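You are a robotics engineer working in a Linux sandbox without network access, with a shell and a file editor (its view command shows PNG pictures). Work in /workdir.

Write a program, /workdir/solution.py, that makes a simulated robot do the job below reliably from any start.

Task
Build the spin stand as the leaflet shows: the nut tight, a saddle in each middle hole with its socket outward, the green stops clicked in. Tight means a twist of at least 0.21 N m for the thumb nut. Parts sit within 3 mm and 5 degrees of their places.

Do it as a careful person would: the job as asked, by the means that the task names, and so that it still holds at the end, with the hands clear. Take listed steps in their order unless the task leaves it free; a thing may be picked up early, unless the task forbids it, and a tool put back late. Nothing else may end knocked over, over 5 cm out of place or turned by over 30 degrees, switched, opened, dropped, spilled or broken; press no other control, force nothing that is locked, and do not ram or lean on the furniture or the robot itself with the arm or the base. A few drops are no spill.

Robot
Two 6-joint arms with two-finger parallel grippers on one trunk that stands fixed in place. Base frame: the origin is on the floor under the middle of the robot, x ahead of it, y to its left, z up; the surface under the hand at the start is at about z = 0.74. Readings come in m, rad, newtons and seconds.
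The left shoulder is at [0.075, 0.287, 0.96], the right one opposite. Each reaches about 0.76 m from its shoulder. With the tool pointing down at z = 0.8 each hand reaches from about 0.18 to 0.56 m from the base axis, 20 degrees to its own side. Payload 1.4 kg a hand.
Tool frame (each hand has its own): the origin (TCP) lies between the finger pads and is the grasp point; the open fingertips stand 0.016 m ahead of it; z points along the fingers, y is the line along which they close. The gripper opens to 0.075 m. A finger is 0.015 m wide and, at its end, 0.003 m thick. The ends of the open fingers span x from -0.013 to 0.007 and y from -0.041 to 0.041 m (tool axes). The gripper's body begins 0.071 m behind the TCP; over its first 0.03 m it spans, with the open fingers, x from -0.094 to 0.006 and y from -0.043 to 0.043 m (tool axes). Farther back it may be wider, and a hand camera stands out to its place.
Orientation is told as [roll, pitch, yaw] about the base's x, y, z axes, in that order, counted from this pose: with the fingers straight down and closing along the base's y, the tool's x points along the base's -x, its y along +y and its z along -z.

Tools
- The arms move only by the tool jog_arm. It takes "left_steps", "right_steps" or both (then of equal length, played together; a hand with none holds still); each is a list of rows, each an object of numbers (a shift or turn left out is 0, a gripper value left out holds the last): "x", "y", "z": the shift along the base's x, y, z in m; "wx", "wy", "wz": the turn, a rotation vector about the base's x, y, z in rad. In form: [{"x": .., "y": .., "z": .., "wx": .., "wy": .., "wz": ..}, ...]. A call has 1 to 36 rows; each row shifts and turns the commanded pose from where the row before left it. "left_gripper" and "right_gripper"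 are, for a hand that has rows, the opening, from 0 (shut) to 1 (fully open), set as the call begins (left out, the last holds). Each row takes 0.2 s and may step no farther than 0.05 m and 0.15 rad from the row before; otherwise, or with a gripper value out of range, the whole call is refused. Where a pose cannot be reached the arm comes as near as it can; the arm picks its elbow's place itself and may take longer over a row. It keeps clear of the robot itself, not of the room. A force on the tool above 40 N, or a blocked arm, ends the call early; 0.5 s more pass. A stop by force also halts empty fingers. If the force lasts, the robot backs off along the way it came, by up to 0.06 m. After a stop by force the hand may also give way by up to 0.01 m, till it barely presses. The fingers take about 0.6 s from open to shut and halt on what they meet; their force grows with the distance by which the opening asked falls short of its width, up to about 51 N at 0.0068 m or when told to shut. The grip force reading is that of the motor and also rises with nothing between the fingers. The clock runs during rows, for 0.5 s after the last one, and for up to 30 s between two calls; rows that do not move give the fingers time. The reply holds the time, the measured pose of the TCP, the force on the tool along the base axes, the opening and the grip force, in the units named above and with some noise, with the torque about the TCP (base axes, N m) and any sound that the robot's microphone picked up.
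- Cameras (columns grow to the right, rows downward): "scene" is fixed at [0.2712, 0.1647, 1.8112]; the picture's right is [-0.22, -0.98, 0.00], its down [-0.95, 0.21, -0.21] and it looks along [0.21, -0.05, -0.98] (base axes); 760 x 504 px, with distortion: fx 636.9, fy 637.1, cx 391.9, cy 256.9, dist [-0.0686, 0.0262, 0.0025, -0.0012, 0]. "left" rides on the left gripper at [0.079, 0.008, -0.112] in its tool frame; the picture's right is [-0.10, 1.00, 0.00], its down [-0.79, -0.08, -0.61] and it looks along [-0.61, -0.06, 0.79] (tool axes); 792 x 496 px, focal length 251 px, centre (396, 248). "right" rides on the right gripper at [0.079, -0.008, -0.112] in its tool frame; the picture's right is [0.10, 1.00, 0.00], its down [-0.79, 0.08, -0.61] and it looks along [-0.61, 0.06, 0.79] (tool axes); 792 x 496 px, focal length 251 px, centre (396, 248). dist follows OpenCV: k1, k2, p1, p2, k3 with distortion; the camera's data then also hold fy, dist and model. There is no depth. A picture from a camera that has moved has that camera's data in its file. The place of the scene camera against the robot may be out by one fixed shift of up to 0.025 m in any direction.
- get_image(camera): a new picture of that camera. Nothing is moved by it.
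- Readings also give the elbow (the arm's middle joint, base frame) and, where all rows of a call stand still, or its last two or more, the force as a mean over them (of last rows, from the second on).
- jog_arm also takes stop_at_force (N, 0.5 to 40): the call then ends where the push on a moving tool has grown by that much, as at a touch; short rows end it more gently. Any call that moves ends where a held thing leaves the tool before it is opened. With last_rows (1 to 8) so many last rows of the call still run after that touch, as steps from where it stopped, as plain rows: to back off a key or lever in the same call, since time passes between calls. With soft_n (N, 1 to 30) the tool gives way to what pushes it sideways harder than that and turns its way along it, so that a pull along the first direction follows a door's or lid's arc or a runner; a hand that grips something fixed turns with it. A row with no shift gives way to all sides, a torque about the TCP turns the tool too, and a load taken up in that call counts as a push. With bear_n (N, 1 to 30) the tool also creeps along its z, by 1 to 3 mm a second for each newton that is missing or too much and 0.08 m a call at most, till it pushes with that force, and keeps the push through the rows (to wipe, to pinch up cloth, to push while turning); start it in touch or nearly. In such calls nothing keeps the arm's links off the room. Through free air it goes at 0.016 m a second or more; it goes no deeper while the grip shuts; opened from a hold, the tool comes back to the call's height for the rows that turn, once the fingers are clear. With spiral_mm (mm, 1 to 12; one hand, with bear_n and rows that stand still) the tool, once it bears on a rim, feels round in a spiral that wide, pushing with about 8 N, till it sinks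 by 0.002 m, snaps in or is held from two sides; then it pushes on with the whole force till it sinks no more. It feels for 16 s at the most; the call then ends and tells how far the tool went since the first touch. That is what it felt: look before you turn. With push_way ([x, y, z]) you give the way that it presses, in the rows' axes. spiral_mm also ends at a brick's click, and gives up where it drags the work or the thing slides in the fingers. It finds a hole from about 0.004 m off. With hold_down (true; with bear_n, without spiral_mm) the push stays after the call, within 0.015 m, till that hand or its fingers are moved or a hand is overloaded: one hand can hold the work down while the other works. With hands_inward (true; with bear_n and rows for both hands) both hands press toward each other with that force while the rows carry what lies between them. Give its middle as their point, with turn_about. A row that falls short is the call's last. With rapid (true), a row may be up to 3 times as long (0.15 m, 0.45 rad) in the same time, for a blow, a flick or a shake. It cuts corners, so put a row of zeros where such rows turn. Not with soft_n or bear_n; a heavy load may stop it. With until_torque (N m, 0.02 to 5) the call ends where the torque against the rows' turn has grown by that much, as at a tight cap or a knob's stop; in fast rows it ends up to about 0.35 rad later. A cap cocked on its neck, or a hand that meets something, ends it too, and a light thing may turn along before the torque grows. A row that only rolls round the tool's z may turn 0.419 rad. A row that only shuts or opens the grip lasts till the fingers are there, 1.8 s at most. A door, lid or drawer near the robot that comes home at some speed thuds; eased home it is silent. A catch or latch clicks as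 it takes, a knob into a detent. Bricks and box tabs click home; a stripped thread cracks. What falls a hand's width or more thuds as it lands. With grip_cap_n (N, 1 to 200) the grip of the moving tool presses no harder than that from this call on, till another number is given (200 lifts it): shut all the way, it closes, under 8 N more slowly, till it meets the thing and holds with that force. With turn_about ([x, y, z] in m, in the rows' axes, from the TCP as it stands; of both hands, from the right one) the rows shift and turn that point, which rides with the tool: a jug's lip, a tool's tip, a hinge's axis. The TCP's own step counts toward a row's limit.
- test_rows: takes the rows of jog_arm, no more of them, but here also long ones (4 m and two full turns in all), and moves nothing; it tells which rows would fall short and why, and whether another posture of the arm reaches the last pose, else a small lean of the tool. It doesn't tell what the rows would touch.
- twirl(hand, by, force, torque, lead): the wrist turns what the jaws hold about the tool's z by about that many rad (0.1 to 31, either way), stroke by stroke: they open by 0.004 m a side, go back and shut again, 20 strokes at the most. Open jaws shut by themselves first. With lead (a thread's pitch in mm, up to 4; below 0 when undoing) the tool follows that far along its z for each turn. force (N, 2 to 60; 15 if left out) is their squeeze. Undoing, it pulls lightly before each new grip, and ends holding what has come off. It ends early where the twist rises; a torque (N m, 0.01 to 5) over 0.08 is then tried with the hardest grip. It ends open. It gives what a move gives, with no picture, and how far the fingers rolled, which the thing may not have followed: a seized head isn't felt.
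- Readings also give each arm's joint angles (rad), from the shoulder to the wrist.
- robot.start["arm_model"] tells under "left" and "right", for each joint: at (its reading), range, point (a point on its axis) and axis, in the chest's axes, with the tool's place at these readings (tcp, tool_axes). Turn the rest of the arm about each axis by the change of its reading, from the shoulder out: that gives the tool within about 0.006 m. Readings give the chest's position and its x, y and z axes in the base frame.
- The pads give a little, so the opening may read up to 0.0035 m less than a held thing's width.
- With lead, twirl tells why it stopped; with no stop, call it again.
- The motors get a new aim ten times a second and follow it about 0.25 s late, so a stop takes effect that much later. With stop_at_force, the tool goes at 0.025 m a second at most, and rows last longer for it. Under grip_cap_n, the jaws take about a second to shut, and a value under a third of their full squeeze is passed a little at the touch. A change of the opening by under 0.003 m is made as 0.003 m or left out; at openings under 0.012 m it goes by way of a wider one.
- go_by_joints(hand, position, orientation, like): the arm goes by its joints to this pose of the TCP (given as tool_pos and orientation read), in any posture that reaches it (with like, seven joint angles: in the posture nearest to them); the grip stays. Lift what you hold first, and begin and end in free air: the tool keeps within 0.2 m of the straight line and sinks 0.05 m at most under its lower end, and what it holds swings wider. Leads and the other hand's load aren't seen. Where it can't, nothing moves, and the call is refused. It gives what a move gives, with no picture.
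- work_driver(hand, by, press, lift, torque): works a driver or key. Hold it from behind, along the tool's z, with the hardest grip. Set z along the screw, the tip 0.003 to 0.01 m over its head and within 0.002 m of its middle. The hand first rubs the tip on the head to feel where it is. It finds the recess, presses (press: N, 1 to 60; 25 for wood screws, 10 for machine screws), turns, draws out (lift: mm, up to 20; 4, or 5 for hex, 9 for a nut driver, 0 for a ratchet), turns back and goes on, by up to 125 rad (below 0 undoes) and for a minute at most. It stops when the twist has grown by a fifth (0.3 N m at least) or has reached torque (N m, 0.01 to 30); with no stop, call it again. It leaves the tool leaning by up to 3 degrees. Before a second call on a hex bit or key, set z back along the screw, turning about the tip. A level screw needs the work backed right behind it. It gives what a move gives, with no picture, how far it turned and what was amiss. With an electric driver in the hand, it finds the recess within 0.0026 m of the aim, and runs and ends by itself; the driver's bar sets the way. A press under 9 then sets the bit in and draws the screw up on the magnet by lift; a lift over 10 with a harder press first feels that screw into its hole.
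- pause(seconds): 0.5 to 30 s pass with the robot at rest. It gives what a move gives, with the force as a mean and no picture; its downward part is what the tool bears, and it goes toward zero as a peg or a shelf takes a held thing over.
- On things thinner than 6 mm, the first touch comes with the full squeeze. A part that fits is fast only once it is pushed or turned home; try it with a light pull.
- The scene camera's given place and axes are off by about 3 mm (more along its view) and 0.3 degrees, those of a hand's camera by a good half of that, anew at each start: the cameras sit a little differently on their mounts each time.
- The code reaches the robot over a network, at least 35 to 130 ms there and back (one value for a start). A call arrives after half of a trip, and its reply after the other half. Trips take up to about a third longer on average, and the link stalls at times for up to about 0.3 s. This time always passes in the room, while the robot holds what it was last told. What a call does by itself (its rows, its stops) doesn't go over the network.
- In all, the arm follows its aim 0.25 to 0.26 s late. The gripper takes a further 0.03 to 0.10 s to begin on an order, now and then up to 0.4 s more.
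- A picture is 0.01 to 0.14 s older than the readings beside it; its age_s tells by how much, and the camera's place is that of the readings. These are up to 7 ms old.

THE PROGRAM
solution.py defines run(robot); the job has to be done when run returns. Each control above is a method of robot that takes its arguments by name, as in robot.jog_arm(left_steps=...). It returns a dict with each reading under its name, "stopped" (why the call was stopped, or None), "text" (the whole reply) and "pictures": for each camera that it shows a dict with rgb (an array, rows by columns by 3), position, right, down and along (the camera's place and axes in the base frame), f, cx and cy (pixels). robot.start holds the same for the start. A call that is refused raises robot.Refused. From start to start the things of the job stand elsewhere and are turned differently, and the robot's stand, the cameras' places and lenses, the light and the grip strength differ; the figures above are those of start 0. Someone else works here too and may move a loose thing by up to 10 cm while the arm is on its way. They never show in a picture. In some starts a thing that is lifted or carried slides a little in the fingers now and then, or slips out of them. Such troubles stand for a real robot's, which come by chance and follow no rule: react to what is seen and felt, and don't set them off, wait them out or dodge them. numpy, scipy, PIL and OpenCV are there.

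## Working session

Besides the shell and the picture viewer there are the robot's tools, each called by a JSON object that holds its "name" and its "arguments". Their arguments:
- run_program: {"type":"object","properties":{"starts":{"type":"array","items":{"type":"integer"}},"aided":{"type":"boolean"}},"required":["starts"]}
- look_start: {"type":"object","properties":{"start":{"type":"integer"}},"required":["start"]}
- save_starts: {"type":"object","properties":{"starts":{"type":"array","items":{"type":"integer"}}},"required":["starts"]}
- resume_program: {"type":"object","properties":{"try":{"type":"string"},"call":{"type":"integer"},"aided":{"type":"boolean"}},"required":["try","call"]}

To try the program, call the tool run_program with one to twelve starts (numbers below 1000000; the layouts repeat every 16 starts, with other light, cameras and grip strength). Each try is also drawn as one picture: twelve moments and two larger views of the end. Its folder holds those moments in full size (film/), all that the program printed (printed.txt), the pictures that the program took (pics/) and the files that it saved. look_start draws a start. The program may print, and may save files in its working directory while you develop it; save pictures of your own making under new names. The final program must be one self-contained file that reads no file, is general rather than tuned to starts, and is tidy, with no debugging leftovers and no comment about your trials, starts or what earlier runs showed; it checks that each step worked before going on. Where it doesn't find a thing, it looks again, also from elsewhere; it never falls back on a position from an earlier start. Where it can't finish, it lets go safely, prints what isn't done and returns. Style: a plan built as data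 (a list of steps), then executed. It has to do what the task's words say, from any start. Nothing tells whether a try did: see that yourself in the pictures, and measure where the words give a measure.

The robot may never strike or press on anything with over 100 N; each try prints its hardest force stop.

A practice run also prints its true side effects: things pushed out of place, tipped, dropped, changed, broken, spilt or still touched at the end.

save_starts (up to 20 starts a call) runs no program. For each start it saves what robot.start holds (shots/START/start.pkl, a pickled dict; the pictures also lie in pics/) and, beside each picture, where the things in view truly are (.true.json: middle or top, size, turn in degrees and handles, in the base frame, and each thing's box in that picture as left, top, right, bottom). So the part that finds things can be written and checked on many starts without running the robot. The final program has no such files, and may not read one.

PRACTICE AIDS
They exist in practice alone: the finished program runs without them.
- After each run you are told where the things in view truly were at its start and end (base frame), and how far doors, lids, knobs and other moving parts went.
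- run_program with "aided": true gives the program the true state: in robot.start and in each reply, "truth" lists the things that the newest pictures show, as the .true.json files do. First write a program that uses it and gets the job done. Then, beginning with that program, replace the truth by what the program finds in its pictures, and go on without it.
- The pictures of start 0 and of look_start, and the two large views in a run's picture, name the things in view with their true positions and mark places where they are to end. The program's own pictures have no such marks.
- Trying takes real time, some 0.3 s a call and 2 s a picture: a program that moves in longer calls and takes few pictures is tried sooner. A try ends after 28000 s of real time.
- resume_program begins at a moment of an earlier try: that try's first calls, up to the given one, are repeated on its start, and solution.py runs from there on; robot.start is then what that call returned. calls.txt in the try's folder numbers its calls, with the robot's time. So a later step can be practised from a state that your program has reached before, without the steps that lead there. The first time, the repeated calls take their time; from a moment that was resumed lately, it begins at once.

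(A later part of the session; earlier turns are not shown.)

```bash
cd /workdir; cat src/h_hand.py; cat runs/041_start103/printed.txt; ls runs/041_start103r; cat dev/replay.py
```

```text
# ---------------------------------------------------------------- one arm

ROW_KEYS = ("x", "y", "z", "wx", "wy", "wz")
FULL_OPENING = 0.075
RUN_UP = np.array([0.006, 0.01, 0.01, 0.025, 0.025, 0.025])
STIFFNESS = np.array([200, 200, 200, 10, 10, 10])
SLOW = 0.1


def paced(side, path, speed):
    """Joint aims, one for each row, along a path of joint angles, starting and ending gently."""
    path = np.asarray(path)
    fine = np.concatenate([np.linspace(a, b, 10, endpoint=False) for a, b in zip(path, path[1:])] + [path[-1:]])
    poses = forward(side, fine)
    steps = step_between(poses[:-1], poses[1:])
    effort = np.max([length(steps[:, :3]) / 0.045, length(steps[:, 3:]) / 0.135,
                     np.abs(np.diff(fine, axis=0)).max(-1) / 0.16], 0) / speed
    way = np.r_[0, np.cumsum(effort + 1e-9)]
    for count in itertools.count(1):
        rates = np.minimum(np.minimum(np.arange(1, count + 1), np.arange(count, 0, -1)) / 3, 1)
        if rates.sum() >= way[-1]:
            marks = np.cumsum(rates) / rates.sum() * way[-1]
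            return np.stack([np.interp(marks, way, column) for column in fine.T], -1)


class Hand:
    """An arm with its gripper and camera. Poses are true ones, in the frame of the map.

    aim is where the joints should come to rest, on average, if nothing is in the tool's way.
    """

    def __init__(self, robot, side):
        self.robot, self.side, self.outward = robot, side, 1 if side == "left" else -1
        self.read(robot.start)
        self.errors = ArmErrors(side, inverse(read_tool(robot.start, side)) @ View(robot.start["pictures"][side]).told)
        self.aim = self.joints
        self.load = self.held = self.taken = self.width = None
        self.heard, self.setbacks = "", []
        self.parked = self.busy = False

    def read(self, reply):
        self.reply = reply
        self.joints = solve_joints(self.side, read_tool(reply, self.side))
        self.opening = reply[self.side + "_opening"]
        self.force = np.array(reply.get(self.side + "_mean force", reply[self.side + "_force"]))
        self.twist = reply[self.side + "_torque"][2]

    @property
    def tool(self):
        return self.errors.tool(self.joints)

    @property
    def aimed(self):
        return self.errors.tool(self.aim)

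    @property
    def lost_load(self):
        return self.load is not None and self.opening < self.width - 8 * MM

    @property
    def held_up(self):
        """How far above its aim the tool has come to rest."""
        return (self.tool - self.aimed)[2, 3]

    def room(self, tools):
        return joint_room(self.side, self.errors.joints(tools))

    def joints_for(self, tool):
        return within_range(self.side, self.errors.joints(tool))

    def play(self, aims, opening=None, **stops):
        """Sends joint aims as rows. Tells whether they ended early, as the stops allow."""
        grip = {} if opening is None else {self.side + "_gripper": float(np.clip(opening / FULL_OPENING, 0, 1))}
        poses = forward(self.side, np.vstack([self.aim, aims]))
        rows = [dict(zip(ROW_KEYS, map(float, step))) for step in step_between(poses[:-1], poses[1:])]
        self.parked = False
        for first in range(0, len(rows), 36):
            self.read(self.robot.jog_arm(**{self.side + "_steps": rows[first:first + 36]}, **grip, **stops))
            self.heard += self.reply.get("heard") or ""
            if self.reply["stopped"] or "out of reach" in self.reply["text"]:
                self.aim = self.joints
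                if stops and self.reply["stopped"]:
                    return True
                raise Trouble(f"the {self.side} arm fell short: {self.reply['stopped'] or 'out of reach'}")
        self.aim = np.array(aims[-1])
        if self.lost_load:
            raise Trouble(f"the {self.load.kind.name} slipped out of the fingers")
        return False

    def set_opening(self, opening):
        self.play([self.aim], opening)

    def follow(self, path, speed, opening=None):
        self.play(paced(self.side, [self.aim, *path], speed), opening)

    def glide_to(self, tool, speed=SLOW):
        """Moves the aim along a straight line."""
        step = step_between(self.aimed, tool)
        count = int(length(step[:3]) / (10 * MM)) + 1
        self.follow(self.joints_for(nudged(self.aimed, np.outer(np.arange(1, count + 1) / count, step))), speed)

    def way_up(self, tool):
        return Z if self.load else way_up(tool)

    def rise(self, height):
        goal = shifted(self.aimed, height * self.way_up(self.aimed))
        self.glide_to(goal, 3 * SLOW)
        if not self.load and length((self.tool - self.aimed)[:3, 3]) > 8 * MM:
            self.learn_aim(1.0)
            self.glide_to(goal, 3 * SLOW)

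    def sink_to(self, tool):
        """Comes down onto a pose after a short run-up, so that friction always acts alike."""
        goal = self.joints_for(tool)
        rise = self.joints_for(shifted(tool, 10 * MM * Z)) - goal
        start = within_range(self.side, goal + np.where(rise < -0.002, -1, 1) * np.maximum(np.abs(rise), RUN_UP))
        self.play(np.vstack([paced(self.side, [self.aim, start], 3 * SLOW), start, paced(self.side, [start, goal], SLOW)]))

    def press(self, tools, force):
        """Pushes down at a pose or along poses. The soft joints are aimed past them by as much as the force will bend them."""
        path = [joints - force * jacobian(self.side, joints)[2] / STIFFNESS for joints in np.atleast_2d(self.joints_for(tools))]
        path = np.clip(path, JOINT_RANGE[:, 0] + 0.03, JOINT_RANGE[:, 1] - 0.03)
        self.play(np.vstack([paced(self.side, [self.aim, *path], 2 * SLOW), path[-1]]))

    def feel_down(self):
        """Lets a held thing that bears on a rim find its hole, and pushes it on lightly. A stop then slackens the arm."""
        if not self.play([self.aim] * 2, bear_n=4, spiral_mm=4, push_way=[0, 0, -1]):
            self.aim = self.joints
            self.play(self.joints_for(shifted(self.tool, np.outer(np.arange(1, 7), -2 * MM * Z))), stop_at_force=1.5)

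    def learn_aim(self, share):
        """Takes in where the joints have come to rest in free air."""
        if self.force[2] > 9 and self.held_up > 3 * MM:
            raise Trouble(f"the {self.side} hand has come down on something")
        self.aim = self.aim + share * (self.joints - self.aim)

    def picture(self):
        """A new view, in which the hand's own gripper is masked."""
        view = View(self.robot.get_image(camera=self.side)["pictures"][self.side], self.side)
        self.joints = self.errors.joints_of(view)
        view.gripper = gripper_shape(self.opening)
        tool = view.told @ inverse(self.errors.eye)
        for solid in view.gripper.solids:
            corners = np.clip(view.pixels(carry(tool, solid.corners)), -3000, 3000).astype(np.int32)
            cv2.fillConvexPoly(view.hidden, cv2.convexHull(corners), 1)
        view.hidden = cv2.dilate(view.hidden, np.ones((5, 5), np.uint8))
        return view

    def find_eye(self, views):
        """Finds how the camera truly sits on the gripper, from the fingers in its views."""
        steps = []
        for view in views:
            own = view.unmasked()
            own.pose = self.errors.told_eye
            fit = fit_shape([own], view.gripper, np.eye(4), spread(2 * MM, 0.002))
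            steps.append(step_between(np.eye(4), fit.frame))
        self.errors.eye = inverse(nudged(np.eye(4), np.median(steps, 0))) @ self.errors.told_eye


Trouble with the silver arm: the silver arm lies out of reach
Trouble with the green stops: the green stop doesn't sit right
Trouble with the green stops: the green stop is not where it was
Trouble with the green stops: the green stop is not where it was
Trouble with the green stops: the green stop is not where it was
Trouble with the green stops: the green stop is not where it was
Trouble with the green stops: the green stop is not where it was
Trouble with the green stops: no green stop in sight
Trouble with the green stops: no green stop in sight
Trouble with the green stops: no green stop in sight
Trouble with the green stops: no green stop in sight
Trouble with the green stops: no green stop in sight
Trouble with the green stops: no green stop in sight
Trouble with the green stops: no green stop in sight
Trouble with the green stops: no green stop in sight
Trouble with the green stops: no green stop in sight
Trouble with the green stops: no green stop in sight
Not done: the green stops, the last look
log.pkl
pics
state_m1.pkl
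state_m2.pkl
state_m3.pkl
state_m4.pkl
state_survey0.pkl
state_survey1.pkl
state_t1.pkl
state_t2.pkl
state_t3.pkl
state_t4.pkl
state_t5.pkl
state_t6.pkl
trace.txt
"""replay.py RUN [last_call] : plays the pictures of a run of the final file through the traced lib -> runs/RUNr/"""
import sys,os,glob,json,pickle; sys.path.insert(0,'/workdir/dev')
from harness import *
import cv2
from scipy.spatial.transform import Rotation
run=sys.argv[1]; last=int(sys.argv[2]) if len(sys.argv)>2 else 10**6
src=f'/workdir/runs/{run}'; out=src+'r'; os.makedirs(out,exist_ok=True); os.chdir(out)
if not os.path.exists('pics'): os.symlink(src+'/pics','pics')
calls=[l.split()[3] for l in open(src+'/calls.txt')]
files=sorted([f for f in glob.glob(src+'/pics/*.png') if not os.path.basename(f).startswith('000')],key=lambda p:int(os.path.basename(p).split('_')[0]))
assert len(files)==calls.count('get_image'),(len(files),calls.count('get_image'))
it=iter(files); pic=[next(it) if c=='get_image' else None for c in calls]
def cam(f): return f.rsplit('_',1)[1][:-4]
def data(f,rgb=True):
    d=json.load(open(f[:-4]+'.json')); d['rgb']=cv2.imread(f)[...,::-1].copy() if rgb else np.zeros((2,2,3),np.uint8); return d
class Play:
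    Refused=RuntimeError
    def __init__(s):
        s.start=pickle.load(open(f'/workdir/shots/{run.split("start")[1]}/start.pkl','rb')); s.i=0
        s.tool={k:read_tool(s.start,k) for k in('left','right')}; s.open={k:0.075 for k in s.tool}; s.width=0
        s.eye={k:inverse(s.tool[k])@View(s.start['pictures'][k]).told for k in s.tool}
    def reply(s,stopped=None):
        r={'stopped':stopped,'text':''}
        for k,T in s.tool.items():
            r.update({k+'_tool_pos':T[:3,3],k+'_orientation':Rotation.from_matrix(T[:3,:3]@TOOL_DOWN.T).as_euler('xyz'),k+'_opening':s.open[k],k+'_force':[0,0,0],k+'_torque':[0,0,0]})
        return r
    def jog_arm(s,**kw):
        k='left' if 'left_steps' in kw else 'right'
        if s.i<len(calls) and calls[s.i]!='get_image': s.i+=1
        else: say('   (extra jog)')
        G['rec'].n=s.i
        for row in kw[k+'_steps']: s.tool[k]=nudged(s.tool[k],[row[q] for q in ROW_KEYS])
        if k+'_gripper' in kw: s.open[k]=max(kw[k+'_gripper']*0.075,s.width-0.001 if kw[k+'_gripper']==0 else 0)
        if s.i<len(calls) and pic[s.i] and cam(pic[s.i])==k: s.tool[k]=View(data(pic[s.i],False)).told@inverse(s.eye[k])
        return s.reply('felt' if 'spiral_mm' in kw and pic[s.i] else None)
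    def pause(s,**kw):
        if calls[s.i]=='pause': s.i+=1
        return s.reply()
    def get_image(s,camera):
        if s.i>=min(last,len(calls)): raise Enough
        while calls[s.i]!='get_image': s.i+=1; say('   (skipped',calls[s.i-1],')')
        f=pic[s.i]; s.i+=1; G['rec'].n=s.i
        if cam(f)!=camera:
            say('DIVERGED',f,camera); print('DIVERGED at',s.i,f,camera)
            s.i=next(i for i in range(s.i-1,len(calls)) if pic[i] and cam(pic[i])=='scene')
            for h in B.hands: h.load,h.parked,h.busy=None,True,False
            if camera!='scene': raise Trouble('diverged')
            return s.get_image(camera)
        d=data(f)
        if camera in s.tool: s.tool[camera]=View(d).told@inverse(s.eye[camera])
        return {'pictures':{camera:d},'stopped':None,'text':''}
def align(self,hand,find_goal,point,samples):
    joints=hand.aim
    for count in range(1,samples+5):
        view=self.look(hand)
        goal=hand.tool@inverse(view.tool)@find_goal(view)
        change=step_between(hand.errors.tool(joints)@pose(point),goal@pose(point))
        if count>2 and length(change[:3])<2.5*MM: goal=hand.errors.tool((joints+hand.errors.joints(goal))/2)
        joints,miss=hand.errors.joints(goal),step_between(hand.aimed@pose(point),goal@pose(point))
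        nxt=pic[R.i+1]
        again=nxt and cam(nxt)==hand.side and abs((hand.errors.tool(hand.errors.joints_of(View(data(nxt,False))))-goal)[2,3])<4.5*MM
        if count>samples and not again and count<samples+4 or (count==samples+4 and length(miss[:2])<1.2*MM/samples and length(miss[3:])<0.02 and not again): break
        hand.sink_to(shifted(goal,(count==1)*3*MM*Z)); hand.learn_aim(max(1/count,0.3))
    if length(miss[:2])>3*MM or length(miss[3:])>0.08:
        hand.setbacks.append(goal); raise Surprise(f"the {hand.side} hand doesn't get to its goal")
    return goal
Observer.align=align
R=Play()
if len(sys.argv)>3: os.makedirs(out+'2',exist_ok=True); os.chdir(out+'2'); os.path.exists('pics') or os.symlink(src+'/pics','pics')
B=begin(R)
r0=Builder.reach
def reach(s,move): R.width=0; r0(s,move); R.width=move.width or 0
Builder.reach=reach
def at(n): return next(i for i,f in enumerate(pic) if f and int(os.path.basename(f).split('_')[0])==n)
if len(sys.argv)>3: exec(open(sys.argv[3]).read())
else: drive(B,troubles=99)
```

```bash
cd /workdir; sed -n 300,368p src/i_planning.py; wc -l runs/041_start103r/trace.txt; grep -n -i "trouble\|DIVERGED" runs/041_start103r/trace.txt | head -40; ls runs/041_start103; (cd dev; timeout 500 python3 replay.py 041_start102 > /tmp/rep102.txt 2>&1 &) ; sleep 1
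```

```text
                rise = max(max(rises) - dip, 0)
                tool = shifted(grips.tools[index], rise * Z)
                held = shifted(grips.held[index], -rise * tool[2, :3])
                free = lifts_freely(tool, grips.width[index], self.obstacles(hand, thing, turn=turn))
                move = Move(hand, thing, tool, opening, grips.width[index], held, turn)
                return move if free and reaches_above(hand, tool, 0.03) else None
        return None

    def risk(self, move):
        """The cost of passing close by the rotor on the way down to a thing on the table."""
        if move.thing.aloft:
            return 0.0
        middles, radii = gripper_balls(move.opening)
        points = carry(shifted(move.tool, np.outer(COLUMN[::2], way_up(move.tool))), middles)
        room = min(((part.kind.shape.distance(self.spin(move.turn) @ part.frame, points) - radii).min()
                    for part in self.rotor), default=1)
        return 3 * max(1 - room / (12 * MM), 0)

    def in_sight(self, hand, tools, thing, turn):
        """Whether the camera sees a loose thing past the rotor, from just over these tool poses."""
        part = np.linspace(0.3, 1, 12)[:, None]
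        lines = thing.middle + part * ((tools @ hand.errors.eye)[:, None, :3, 3] + 15 * MM * Z - thing.middle)
        rotor = [(other.kind.shape, self.spin(turn) @ other.frame) for other in self.rotor]
        return (distances(lines, rotor) > 5 * MM + 15 * MM * (1 - part[:, 0])).all(-1)

    def gap(self, hand, thing, held, width, frame, drop, turn=0.0):
        """How far above a frame a held thing has to be let go; None if that is more than drop."""
        tool, obstacles = shifted(frame, min(drop, 0) * Z) @ inverse(held), self.obstacles(hand, thing, turn=turn)
        gaps = [rise_to_clear(tool, opening, obstacles, max(drop, 0)) for opening in (width - 1 * MM, width + 7 * MM)]
        return None if None in gaps or not lifts_freely(shifted(tool, max(gaps) * Z), width, obstacles) else max(gaps)

    def plan(self, thing, frames, seat, costs=0.0):
        """The best move that takes a thing to one of the frames, which are on the rotor or ON_TABLE."""
        rough, drop = seat is ON_TABLE, seat.drop_of(thing) - 1.5 * MM
        grips, best = Grips(thing, PINCHES[thing.kind], rough), Move(None, thing, cost=np.inf)
        for hand in self.hands if rough or not thing.upset else ():
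            prices = grips.cost + posture_cost(hand, grips.tools)
            usable = np.argsort(prices)[:np.isfinite(prices).sum()]
            still = self.obstacles(hand, thing, *self.rotor)
            usable = usable[may_clear(grips.tools[usable], grips.width[usable] + 6 * MM, still, grips.give)][:600]
            for turn in self.turns(thing):
                extra = 0.0 if turn == 0 else 1.5 + abs(turn) / 2
                obstacles, places = self.obstacles(hand, thing, turn=turn), frames if rough else self.spin(turn) @ frames
                chosen = usable[extra + prices[usable] + np.min(costs) < best.cost - 0.3]
                chosen = chosen[thing.aloft | self.in_sight(hand, grips.tools[chosen], thing, turn)]
                chosen = chosen[may_clear(grips.tools[chosen], grips.width[chosen] + 6 * MM, obstacles, grips.give)][:250]
                tools = places @ inverse(grips.held[chosen])[:, None]
                totals = extra + prices[chosen, None] + costs + seat_cost(hand, tools, places, seat)
                effort = 300 if rough and not turn else 80
                for row in np.argsort(totals.min(-1)):
                    columns = np.argsort(totals[row])[:min(30, (totals[row] < best.cost).sum())]
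                    if effort <= 0 or not len(columns):
                        break
                    columns = columns[may_clear(tools[row, columns], grips.width[chosen[row]] + 7 * MM, obstacles, drop)]
                    move = self.take(hand, thing, grips, chosen[row], turn) if len(columns) else None
                    effort -= bool(len(columns))
                    risk = self.risk(move) if move else np.inf
                    for column in columns[totals[row, columns] + risk < best.cost][:6]:
                        effort -= 1
                        if self.gap(hand, thing, move.held, move.width, places[column], drop, turn) is not None:
                            best = replace(move, cost=totals[row, column] + risk)
                            break
        return best

    def spots(self, thing, lying):
        """Poses on the bare table at which a thing would lie well clear of all others and of the rotor's sweep."""
        places = np.array([(x, y, TABLE) for x in np.arange(0.27, 0.62, 0.03) for y in np.arange(-0.48, 0.49, 0.03)])
        yaws = np.array(steps_of(20, 360) if len(thing.kind.yaws) > 1 else steps_of(60, 360))
        frames = (flat_pose(places[:, None], yaws) @ lying).reshape(-1, 4, 4)
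729 runs/041_start103r/trace.txt
443: 175      DIVERGED /workdir/runs/041_start103/pics/205_scene.png left
444: 175      TROUBLE diverged
679: 275    DIVERGED /workdir/runs/041_start103/pics/312_right.png left
680: 275    TROUBLE diverged
calls.txt
film
film.png
pics
printed.txt
solution.py
```

```bash
cd /workdir; ls runs/041_start103/pics | grep png | awk -F_ '$1>600 && $1<830' | tr '\n' ' '; cat dev/sheet.py
```

```text
601_left.png 604_left.png 607_right.png 609_right.png 611_right.png 618_right.png 621_left.png 623_left.png 625_left.png 629_left.png 632_left.png 634_left.png 636_left.png 638_left.png 641_left.png 644_left.png 647_right.png 649_right.png 651_right.png 655_right.png 659_right.png 661_right.png 663_right.png 665_right.png 668_right.png 670_right.png 679_right.png 684_right.png 688_scene.png 690_left.png 692_left.png 694_left.png 696_left.png 698_left.png 701_right.png 703_right.png 705_right.png 707_right.png 709_right.png 712_right.png 714_right.png 716_right.png 719_right.png 721_right.png 724_right.png 726_right.png 731_right.png 733_right.png 735_right.png 737_right.png 740_right.png 743_right.png 745_right.png 747_right.png 749_right.png 751_right.png 760_right.png 762_right.png 765_right.png 767_right.png 773_right.png 776_left.png 778_left.png 780_left.png 782_left.png 784_left.png 786_left.png 788_left.png 792_scene.png 794_left.png 796_left.png 798_left.png 800_left.png 802_left.png 805_right.png 807_right.png 809_right.png 811_right.png 813_right.png 816_right.png 818_right.png 820_right.png 823_right.png 825_right.png 827_right.png 829_right.png """sheet.py RUN n n n ... : contact sheet of pictures -> tmp/o.png"""
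import sys,glob,cv2,numpy as np,os
run=sys.argv[1]; args=sys.argv[2:]
crop=None
if '-z' in args: args.remove('-z'); crop=True
ims=[]
for n in args:
    f=glob.glob(f'/workdir/runs/{run}/pics/{int(n):03d}_*.png')[0]; im=cv2.imread(f)
    if crop and 'scene' not in f: im=cv2.resize(im[90:340,196:596],(520,325),interpolation=cv2.INTER_CUBIC)
    else: im=cv2.resize(im,(520,325),interpolation=cv2.INTER_AREA)
    cv2.putText(im,os.path.basename(f),(4,16),0,0.55,(0,255,255),2); ims.append(im)
while len(ims)%3: ims.append(ims[0]*0)
cv2.imwrite('/workdir/tmp/o.png',np.vstack([np.hstack(ims[i:i+3]) for i in range(0,len(ims),3)]))
```

```bash
cd /workdir; python3 dev/sheet.py 041_start103 659 661 663 665 668 670 679 684 688 712 714 716 -z; awk 'NR>=560 && NR<=640' runs/041_start103/calls.txt | cut -c1-200 | head -5; grep -n "" runs/041_start103/calls.txt | tail -3 | cut -c1-200
```

```text
560 1142.3 s get_image
561 1144.0 s jog_arm
562 1144.9 s jog_arm
563 1152.7 s jog_arm
564 1156.2 s jog_arm
1249:1249 2470.7 s jog_arm
1250:1250 2470.9 s get_image
1251:1251 2474.6 s jog_arm
```

View /workdir/tmp/o.png

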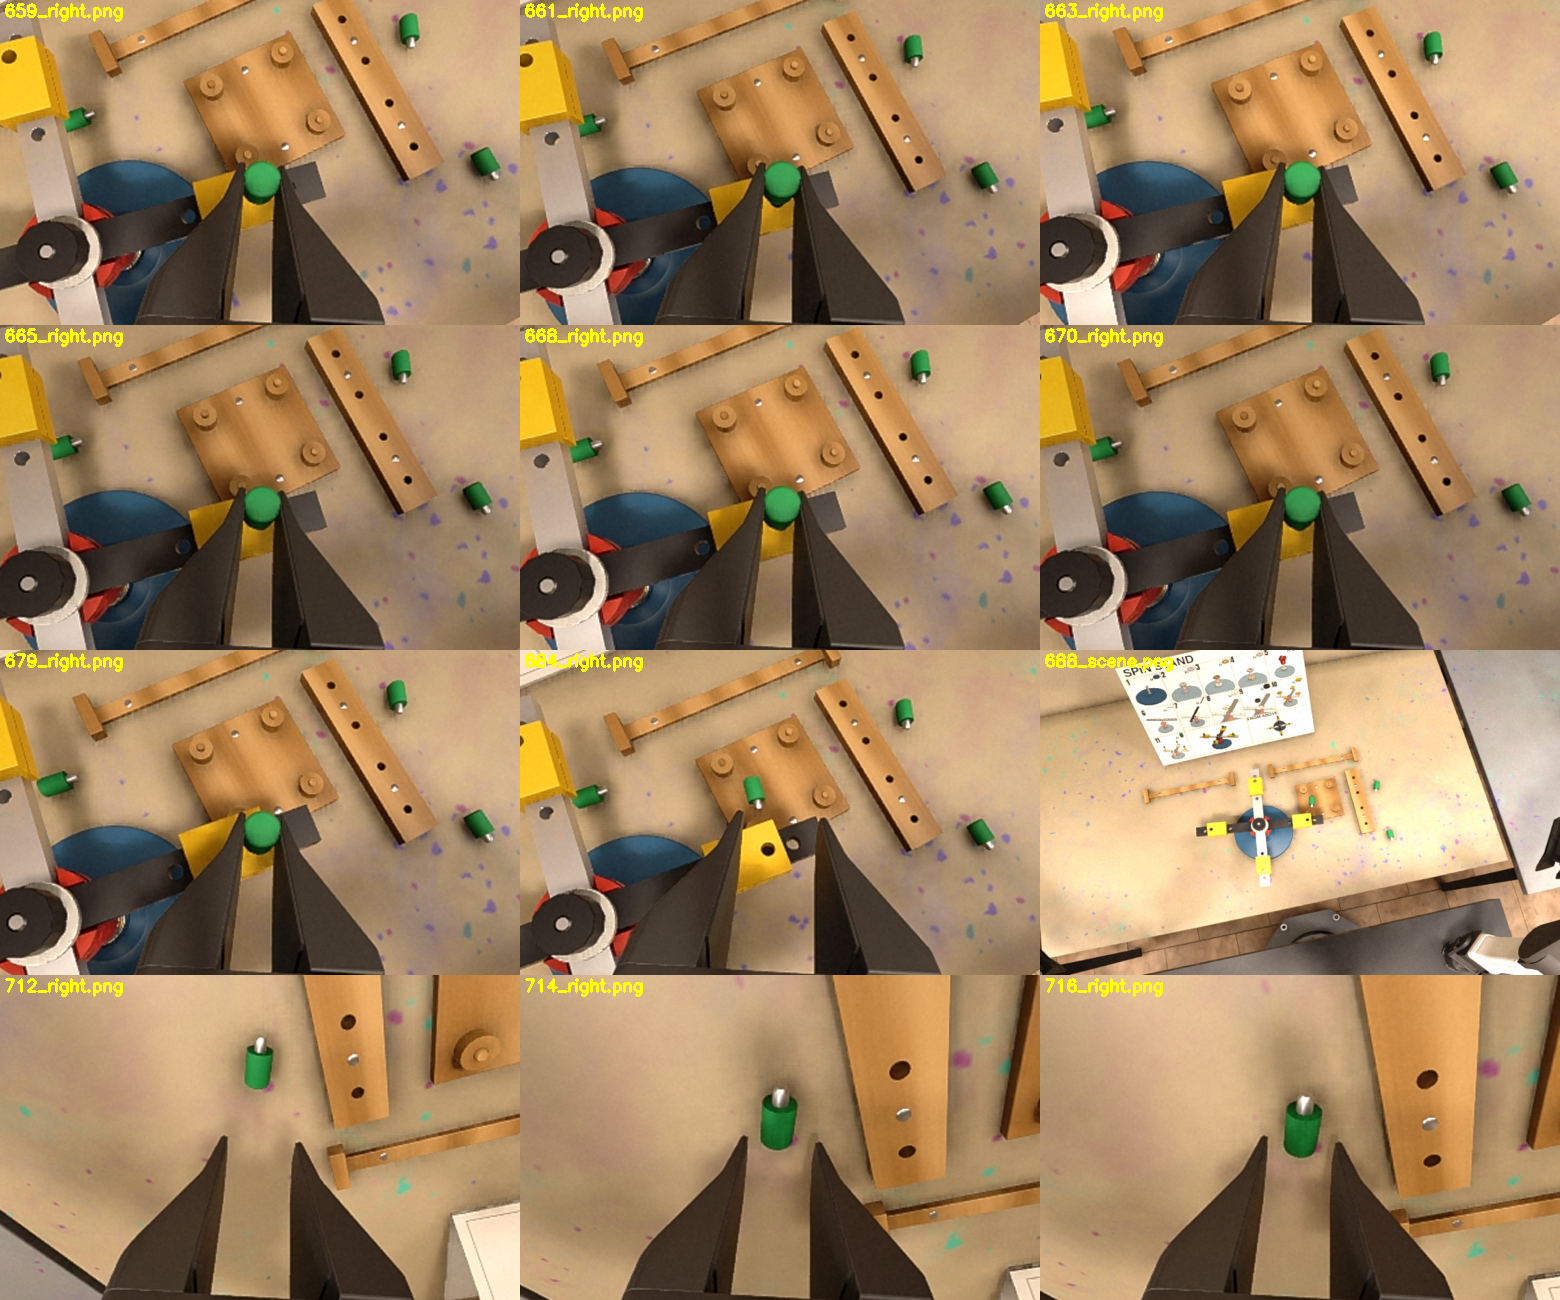

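```bash
cd /workdir; ls runs/041_start103/pics | grep png | awk -F_ '$1>830 && $1<1110' | sort -n | tr '\n' ' '; python3 - <<'E'
import subprocess
E
sed -n '1,1251p' runs/041_start103/calls.txt | awk '{print $4}' | sort | uniq -c; cat /tmp/rep102.txt
```

```text
831_right.png 838_right.png 840_right.png 842_right.png 848_right.png 851_left.png 853_left.png 855_left.png 858_left.png 862_left.png 864_left.png 866_left.png 868_left.png 877_left.png 881_right.png 883_right.png 885_right.png 891_right.png 894_left.png 896_left.png 898_left.png 900_left.png 902_left.png 907_scene.png 909_left.png 911_left.png 913_left.png 915_left.png 917_left.png 920_right.png 922_right.png 924_right.png 926_right.png 928_right.png 931_left.png 933_left.png 935_left.png 937_left.png 939_left.png 941_left.png 943_left.png 948_scene.png 950_left.png 952_left.png 954_left.png 956_left.png 958_left.png 961_right.png 963_right.png 965_right.png 967_right.png 969_right.png 972_left.png 974_left.png 976_left.png 978_left.png 980_left.png 982_left.png 987_scene.png 989_left.png 991_left.png 993_left.png 995_left.png 997_left.png 1000_right.png 1002_right.png 1004_right.png 1006_right.png 1008_right.png 1011_left.png 1013_left.png 1016_left.png 1020_scene.png 1022_left.png 1024_left.png 1026_left.png 1028_left.png 1030_left.png 1033_right.png 1035_right.png 1037_right.png 1039_right.png 1041_right.png 1044_left.png 1046_left.png 1048_left.png 1050_left.png 1052_left.png 1056_left.png 1058_left.png 1061_left.png 1063_left.png 1065_left.png 1071_left.png 1073_left.png 1075_left.png 1078_left.png 1081_left.png 1083_left.png 1085_left.png 1087_left.png 1096_left.png 1100_scene.png 1102_left.png 1104_left.png 1106_left.png 1108_left.png     487 get_image
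    761 jog_arm
      3 pause
```

```bash
cd /workdir; python3 dev/sheet.py 041_start103 773 784 788 792 848 898 902 907 943 982 1016 1100
```

```text
(no output)
```

View /workdir/tmp/o.png

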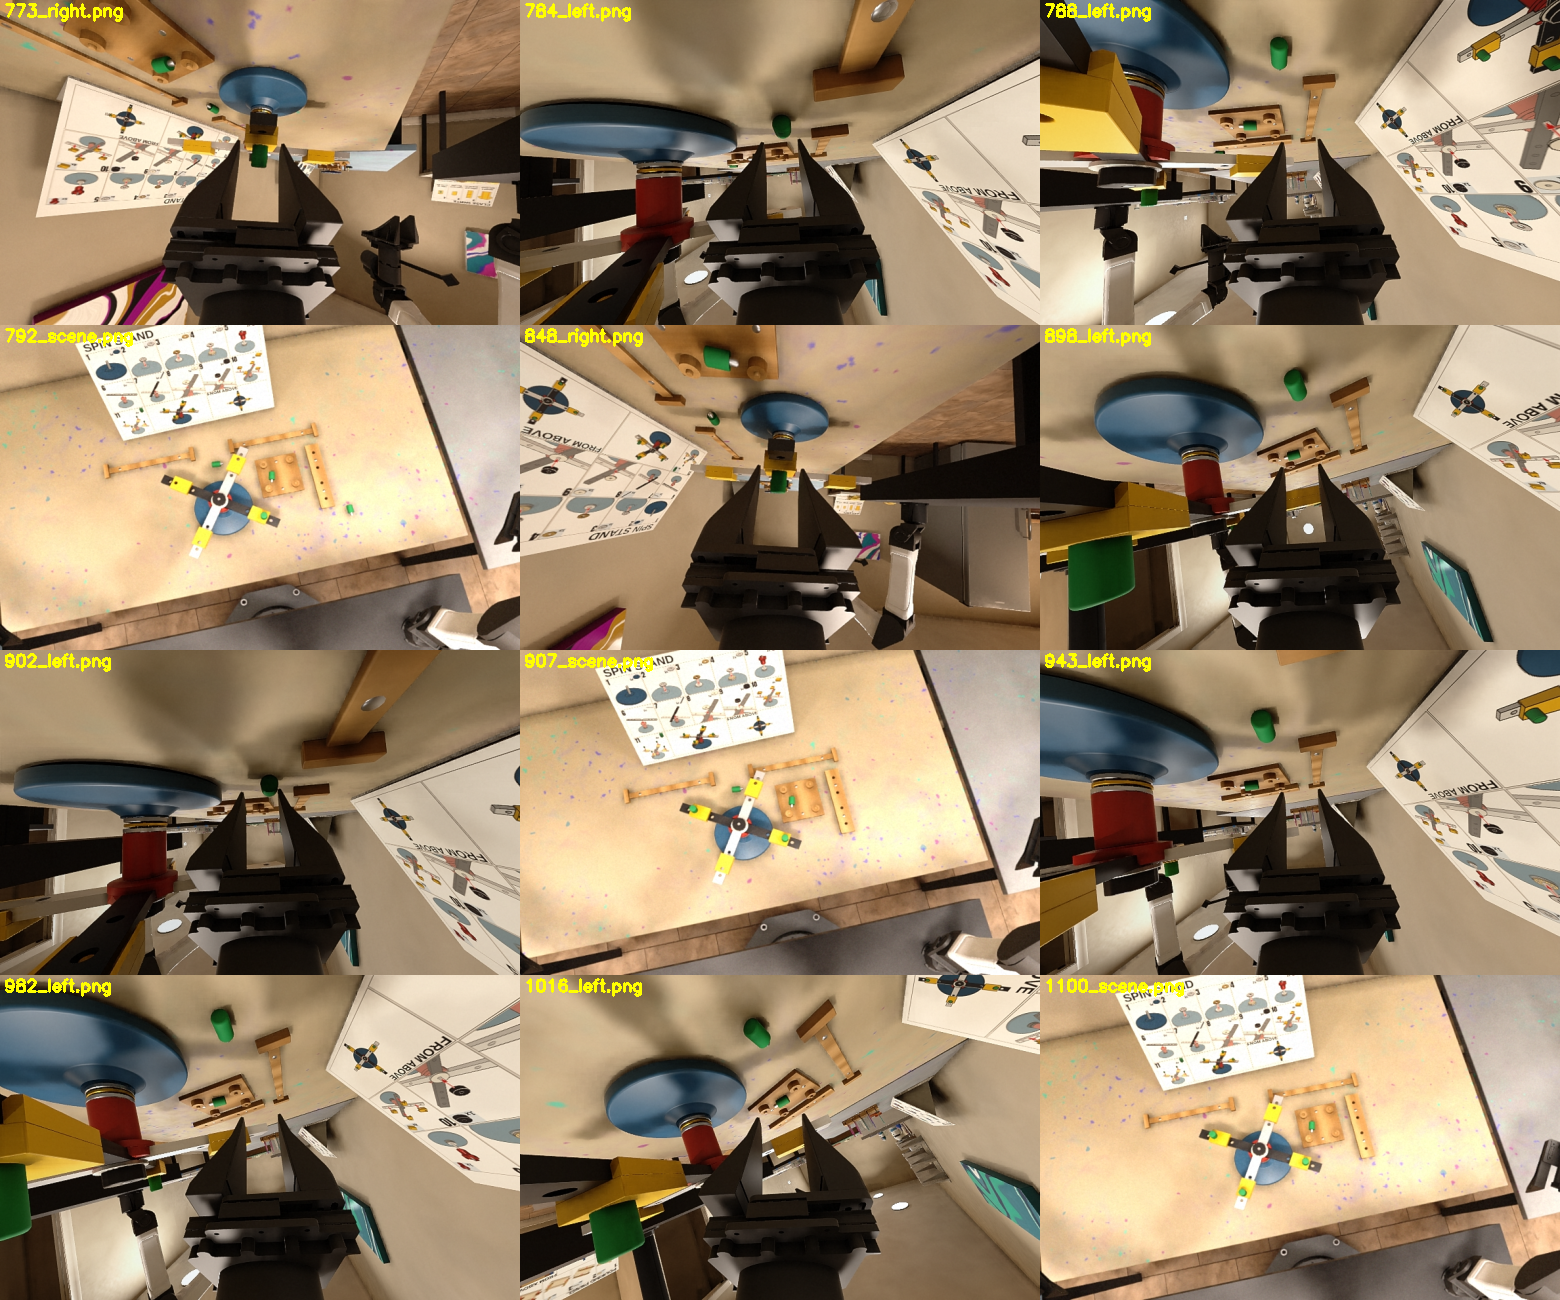

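```bash
cd /workdir; (cd dev; timeout 900 python3 replay.py 041_start103 700 > /tmp/rep103.txt 2>&1 &) ; cat dev/sh.sh; sh dev/sh.sh 041_start109r 85 135 | cut -c1-210 | head -120
```

```text
#!/bin/bash
# sh.sh RUN FIRST LAST : a compact trace between two call numbers
awk -v a=$2 -v b=$3 '($1+0)>=a && ($1+0)<=b' /workdir/runs/$1/trace.txt | awk '/fit refit_carrier/{c++; if(c%2==1 && $0!~/ base /)next} /fit fit_held/{n++; if(n%2==0 && !full)next} {print}' full=$4 | sed -e 's/  */ /g' -e 's/ vs model.*//' -e 's/look \(left\|right\) hits/lk/' -e 's/fit fit_held/H/' -e 's/fit refit_carrier/C/' -e 's/fit fit_lying/L/' -e 's/\[ /[/g' -e 's/ Tz[-0-9.]*//' -e 's/align.sink_to/sink/' -e 's/glide_to.follow/glide/' | cut -c1-150
 85 sink l rows10 trail[0.9 0.6 -1.3] F[0 0 0] open35.0
 86 lk 26/28 sd0.47 tool [466.6 168.6 104.2] y62 l-7 r0
 86 H bearing ring q0.63 n129 d[0.2 -0.3 -0.0]mm [-0.2 -0.1 -0.0]deg
 86 C base q0.58 n427 d[-0.0 -0.2 0.2]mm [0.0 -0.0 0.0]deg
 87 sink l rows9 trail[0.7 -1.3 0.3] F[0 0 0] open35.0
 88 lk 28/31 sd0.44 tool [465.7 164.3 103.5] y60 l-8 r0
 88 H bearing ring q0.69 n127 d[0.1 -0.3 -0.1]mm [-0.4 -0.2 -0.1]deg
 88 C base q0.57 n412 d[-0.0 -0.1 0.2]mm [-0.0 -0.0 -0.0]deg
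 89 sink l rows9 trail[-0.2 -1.2 0.2] F[0 0 0] open35.0
 90 lk 26/28 sd0.44 tool [464.8 164.7 103.4] y60 l-8 r1
 90 H bearing ring q0.66 n128 d[0.2 -0.3 -0.1]mm [-0.4 0.2 -0.0]deg
 90 C base q0.57 n412 d[0.1 -0.1 0.2]mm [-0.0 -0.0 -0.0]deg
 90 -> [465.0 165.4 103.3] y60 l-8 r0
 90 slip_on left [465.0 165.4 103.3] y60 l-8 r0 bearing ring base@[464 164 0] [0.0 0.0 -710.0] y-160 l180 r0 0.003
 91 glide l rows7 trail[-0.1 -0.8 0.2] F[0 0 0] open35.0
 92 glide l rows4 trail[-0.1 -0.8 0.2] F[0 0 0] open35.0
 93 glide l rows5 trail[-1.6 -2.4 13.2] F[0 0 0] open35.0
 94 lk 23/30 sd0.52 tool [464.0 163.1 91.0] y60 l-10 r-0
 94 H bearing ring q0.58 n119 d[0.5 1.5 0.7]mm [-0.2 -1.1 0.1]deg
 94 C base q0.53 n445 d[-0.2 -0.2 -0.1]mm [-0.0 0.1 -0.0]deg
 95 slip_on.feel_down l rows2 trail[-1.6 -2.4 13.2] F[0 0 0] open35.0
 96 slip_on.feel_down l rows6 trail[0.6 -0.9 13.9] F[0 0 0] open35.0
 97 lk 27/30 sd0.42 tool [463.7 162.0 91.1] y59 l-9 r0
 97 H bearing ring q0.48 n118 d[1.3 1.3 0.6]mm [-0.4 -1.0 -0.1]deg
 97 C base q0.55 n444 d[0.2 -0.0 0.2]mm [0.0 -0.0 -0.0]deg
 97 -> True
 97 let_go left 0.007
 98 let_go.set_opening l rows1 trail[0.6 -0.9 13.9] F[0 0 0] open43.0
 99 glide l rows5 trail[0.4 2.4 7.4] F[0 0 0] open43.0
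 99 check_seated left bearing ring@[464 164 30] 0.0055 base@[464 164 0]
 100 lk 12/14 sd0.71 tool [462.2 164.7 114.6] y-90 l-9 r4
 100 C base q0.44 n478 d[0.3 0.7 0.2]mm [-0.0 -0.1 0.0]deg
 100 offset_of . bearing ring@[464 164 30] .
 100 fit fit_mounted bearing ring q0.03 n58 d[-0.0 0.1 -0.2]mm [-0.0 -0.0 -0.0]deg
 100 fit fit_mounted bearing ring q0.04 n82 d[-0.1 -0.4 0.7]mm [0.0 0.0 0.0]deg
 100 -> [1000.0 1000.0 1000.0]mm [57.3 57.3 57.3]deg
 100 TROUBLE the bearing ring doesn't sit right
 100 === state t1 at call 100 cpu 41
 100 === step 0 freeing the hands
 100 free_hands
 101 free_hands.set_opening l rows1 trail[4.3 4.9 -2.7] F[0 0 0] open50.0
 102 (extra jog)
 101 glide l rows5 trail[4.2 4.9 -32.7] F[0 0 0] open50.0
 102 (extra jog)
 102 (extra jog)
 101 glide l rows70 trail[4.2 4.9 -32.7] F[0 0 0] open50.0
 102 (extra jog)
 101 travel.follow l rows13 trail[266.6 -333.1 -134.7] F[0 0 0] open50.0
 101 === step 1 looking over the table
 101 survey
 102 DIVERGED /workdir/runs/041_start109/pics/124_left.png scene
 134 tour left [-50.0 50.0 0.0]
 134 go left [320.0 150.0 170.0] y-17 l0 r0 0.075
 135 travel.follow l rows2 trail[-149.3 -16.2 45.5] F[0 0 0] open50.0
 135 travel.follow l rows12 trail[-4.8 0.8 0.7] F[0 0 0] open75.0
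```

```bash
cd /workdir; cat runs/041_start102/printed.txt; wc -l runs/041_start102r/trace.txt; tail -2 runs/041_start102r/trace.txt | cut -c1-200; cat src/b_kinematics.py
```

```text
Trouble with the silver arm: the left arm fell short: stopped in row 4 (left hand): the held thing left the tool; the commanded pose is now the measured one
Trouble with the saddles: no saddle in sight
Trouble with the saddles: no saddle in sight
Trouble with the saddles: the right arm fell short: out of reach
Trouble with the saddles: the left arm fell short: stopped in row 9 (left hand): the force on the tool passed its limit at 48 N (the readings are from after the stop) (hand on the robot's body); the commanded pose is now the measured one
The spin stand is built.
545 runs/041_start102r/trace.txt
 233  search silver arm 1 silver arm@[388 389   1] q0.63
 233  search black arm 1 black arm@[633 -59  12] q0.74
# ---------------------------------------------------------------- the arms' links
# Joint angles are counted from the pose with the upper arm upright, the forearm ahead and the
# tool straight down, about the axes below, alike for both arms.

JOINT_AXES = np.array([Z, Y, Y, Y, X, Z])
LINKS = np.array([[0.02, 0, 0], [0, 0, 0.264], [0.245, 0, 0.06], [0, 0, -0.074], [0, 0, 0],
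                  [-0.044, 0, -0.1663]])
JOINT_RANGE = np.array([[-2.0, 2.0], [-1.0, 2.0], [-1.12, 1.45], [-2.6, -0.04], [-1.53, 1.53],
                        [-2.05, 2.05]])
ROOM_WEIGHTS = np.array([1, 1, 0.45, 1.5, 1, 1])
STRAIGHT = np.arctan2(LINKS[2, 0], LINKS[2, 2])
CAMERA_ON_WRIST = np.array([-0.13, 0, -0.045])
SHOULDER = {"left": np.array([0.06, 0.3, 0.96]), "right": np.array([0.06, -0.3, 0.96])}
TOOL_DOWN = np.diag([-1.0, 1, -1])


def link_frames(side, joints):
    """The places and the axes of the six joints, and the tool's pose."""
    joints = np.asarray(joints)
    place = np.broadcast_to(SHOULDER[side], joints.shape[:-1] + (3,))
    axes, places, directions = np.eye(3), [], []
    for index, (axis, link) in enumerate(zip(JOINT_AXES, LINKS)):
        axes = axes @ turn(np.multiply.outer(joints[..., index], axis))
        places.append(place)
        directions.append(axes @ axis)
        place = place + axes @ link
    return np.stack(places, -2), np.stack(directions, -2), pose(place, axes @ TOOL_DOWN)


def forward(side, joints):
    return link_frames(side, joints)[2]


def jacobian(side, joints, point=None):
    """How the joints shift a point that rides on the tool, and turn the tool."""
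    places, directions, tool = link_frames(side, joints)
    point = tool[:3, 3] if point is None else point
    return np.vstack([np.cross(directions, point - places).T, directions.T])


def solve_joints(side, tool):
    """Joint angles for tool poses. A pose out of reach gives an elbow beyond its range."""
    axes = tool[..., :3, :3] @ TOOL_DOWN
    wrist = tool[..., :3, 3] - axes @ LINKS[5] - SHOULDER[side]
    swing = np.arctan2(wrist[..., 1], wrist[..., 0])
    cos, sin = np.cos(swing)[..., None], np.sin(swing)[..., None]
    ahead, aside = cos * axes[..., 0, :] + sin * axes[..., 1, :], cos * axes[..., 1, :] - sin * axes[..., 0, :]
    pitch = np.arctan2(ahead[..., 2], axes[..., 2, 2])
    roll = -np.arcsin(np.clip(aside[..., 2], -1, 1))
    spin = np.arctan2(aside[..., 0], aside[..., 1])
    out = length(wrist[..., :2]) - LINKS[0, 0] - LINKS[3, 2] * np.sin(pitch)
    up = wrist[..., 2] - LINKS[3, 2] * np.cos(pitch)
    upper, fore = length(LINKS[1]), length(LINKS[2])
    cosine = (out ** 2 + up ** 2 - upper ** 2 - fore ** 2) / (2 * upper * fore)
    bend = np.arccos(np.clip(cosine, -1, 1))
    lift = np.arctan2(out, up) - np.arctan2(fore * np.sin(bend), upper + fore * np.cos(bend))
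    elbow = bend - STRAIGHT
    return np.stack([swing, lift, elbow - np.maximum(cosine - 1, 0), pitch - lift - elbow, roll, spin], -1)


def joint_room(side, joints):
    """How far the joints may turn till a range ends, or the camera nears the forearm, or the wrist the trunk."""
    swing, lift, elbow, pitch, roll, spin = np.moveaxis(joints, -1, 0)
    x, y = CAMERA_ON_WRIST[0] * np.cos(spin), CAMERA_ON_WRIST[0] * np.sin(spin)
    y, z = y * np.cos(roll) - CAMERA_ON_WRIST[2] * np.sin(roll), y * np.sin(roll) + CAMERA_ON_WRIST[2] * np.cos(roll)
    z = z + LINKS[3, 2]
    camera = np.stack([x * np.cos(pitch) + z * np.sin(pitch), y, z * np.cos(pitch) - x * np.sin(pitch)], -1)
    nearest = np.clip(camera @ LINKS[2] / (LINKS[2] @ LINKS[2]), -1, 0)[..., None] * LINKS[2]
    out = LINKS[0, 0] + length(LINKS[1]) * np.sin(lift) + length(LINKS[2]) * np.sin(lift + elbow + STRAIGHT)
    wrist = np.hypot(SHOULDER[side][0] + out * np.cos(swing), 0.7 * (SHOULDER[side][1] + out * np.sin(swing)))
    return np.min([(np.minimum(joints - JOINT_RANGE[:, 0], JOINT_RANGE[:, 1] - joints) * ROOM_WEIGHTS).min(-1) - 0.02,
                   (length(camera - nearest) - 0.055) / 0.12, (wrist - 0.215) / 0.22], 0)


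def within_range(side, joints):
    """Joint angles kept off their ends. The tool leans outward, about its TCP, where the wrist is at its end."""
    low, high = JOINT_RANGE[:, 0] + (0.02, 0.02, 0.06, 0.02, 0.02, 0.02), JOINT_RANGE[:, 1] - 0.02
    tool = forward(side, joints)
    for _ in range(4):
        excess = np.maximum(joints[..., 3:4] - high[3], 0)
        if excess.any():
            tool = pose(tool[..., :3, 3], turn(-0.8 * excess * link_frames(side, joints)[1][..., 3, :]) @ tool[..., :3, :3])
            joints = solve_joints(side, tool)
    lack = np.maximum(low[2] - np.maximum(joints[..., 2:3], -STRAIGHT), 0)
    return np.clip(joints - lack * (0, 0.49, 0, 0.51, 0, 0), low, high)


def tool_axes(yaw, lean=0.0, roll=0.0):
    """The tool heading along yaw, its fingers leaning that way by lean and sideways by roll."""
    return (turn(np.multiply.outer(yaw, Z)) @ turn(np.multiply.outer(roll, X))
            @ turn(np.multiply.outer(-lean, Y)) @ TOOL_DOWN)


def way_up(tool):
    """The steepest way up along the fingers' faces."""
    return unit(Z - tool[2, 1] * tool[:3, 1])


def read_tool(reply, side):
    axes = Rotation.from_euler("xyz", reply[side + "_orientation"]).as_matrix() @ TOOL_DOWN
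    return pose(reply[side + "_tool_pos"], axes)
```

```bash
cd /workdir; ls runs/041_start109/pics | grep png | sort -n | awk -F_ '$1>100 && $1<215' | tr '\n' ' '; python3 - <<'E'
import sys,glob,cv2,numpy as np,os
run='041_start109'
fs=sorted([f for f in glob.glob(f'/workdir/runs/{run}/pics/*_left.png')+glob.glob(f'/workdir/runs/{run}/pics/*_right.png') if 109<=int(os.path.basename(f).split('_')[0])<=156],key=lambda p:int(os.path.basename(p).split('_')[0]))
ims=[]
for f in fs:
    im=cv2.imread(f); im=cv2.resize(im[125:275,316:476],(320,300),interpolation=cv2.INTER_CUBIC)
    cv2.putText(im,os.path.basename(f)[:3],(4,16),0,0.55,(0,255,255),2); ims.append(im)
while len(ims)%5: ims.append(ims[0]*0)
cv2.imwrite('/workdir/tmp/o.png',np.vstack([np.hstack(ims[i:i+5]) for i in range(0,len(ims),5)]))
E
```

```text
103_left.png 105_left.png 107_left.png 110_left.png 114_left.png 118_left.png 122_left.png 124_left.png 126_left.png 128_left.png 133_left.png 137_left.png 141_left.png 144_left.png 146_left.png 148_left.png 152_left.png 156_left.png 160_scene.png 162_left.png 164_left.png 166_left.png 168_left.png 170_left.png 174_right.png 176_right.png 178_right.png 180_right.png 182_right.png 187_left.png 189_left.png 191_left.png 194_left.png 197_left.png 199_left.png 202_left.png 204_left.png 207_left.png 210_left.png 214_scene.png 
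```

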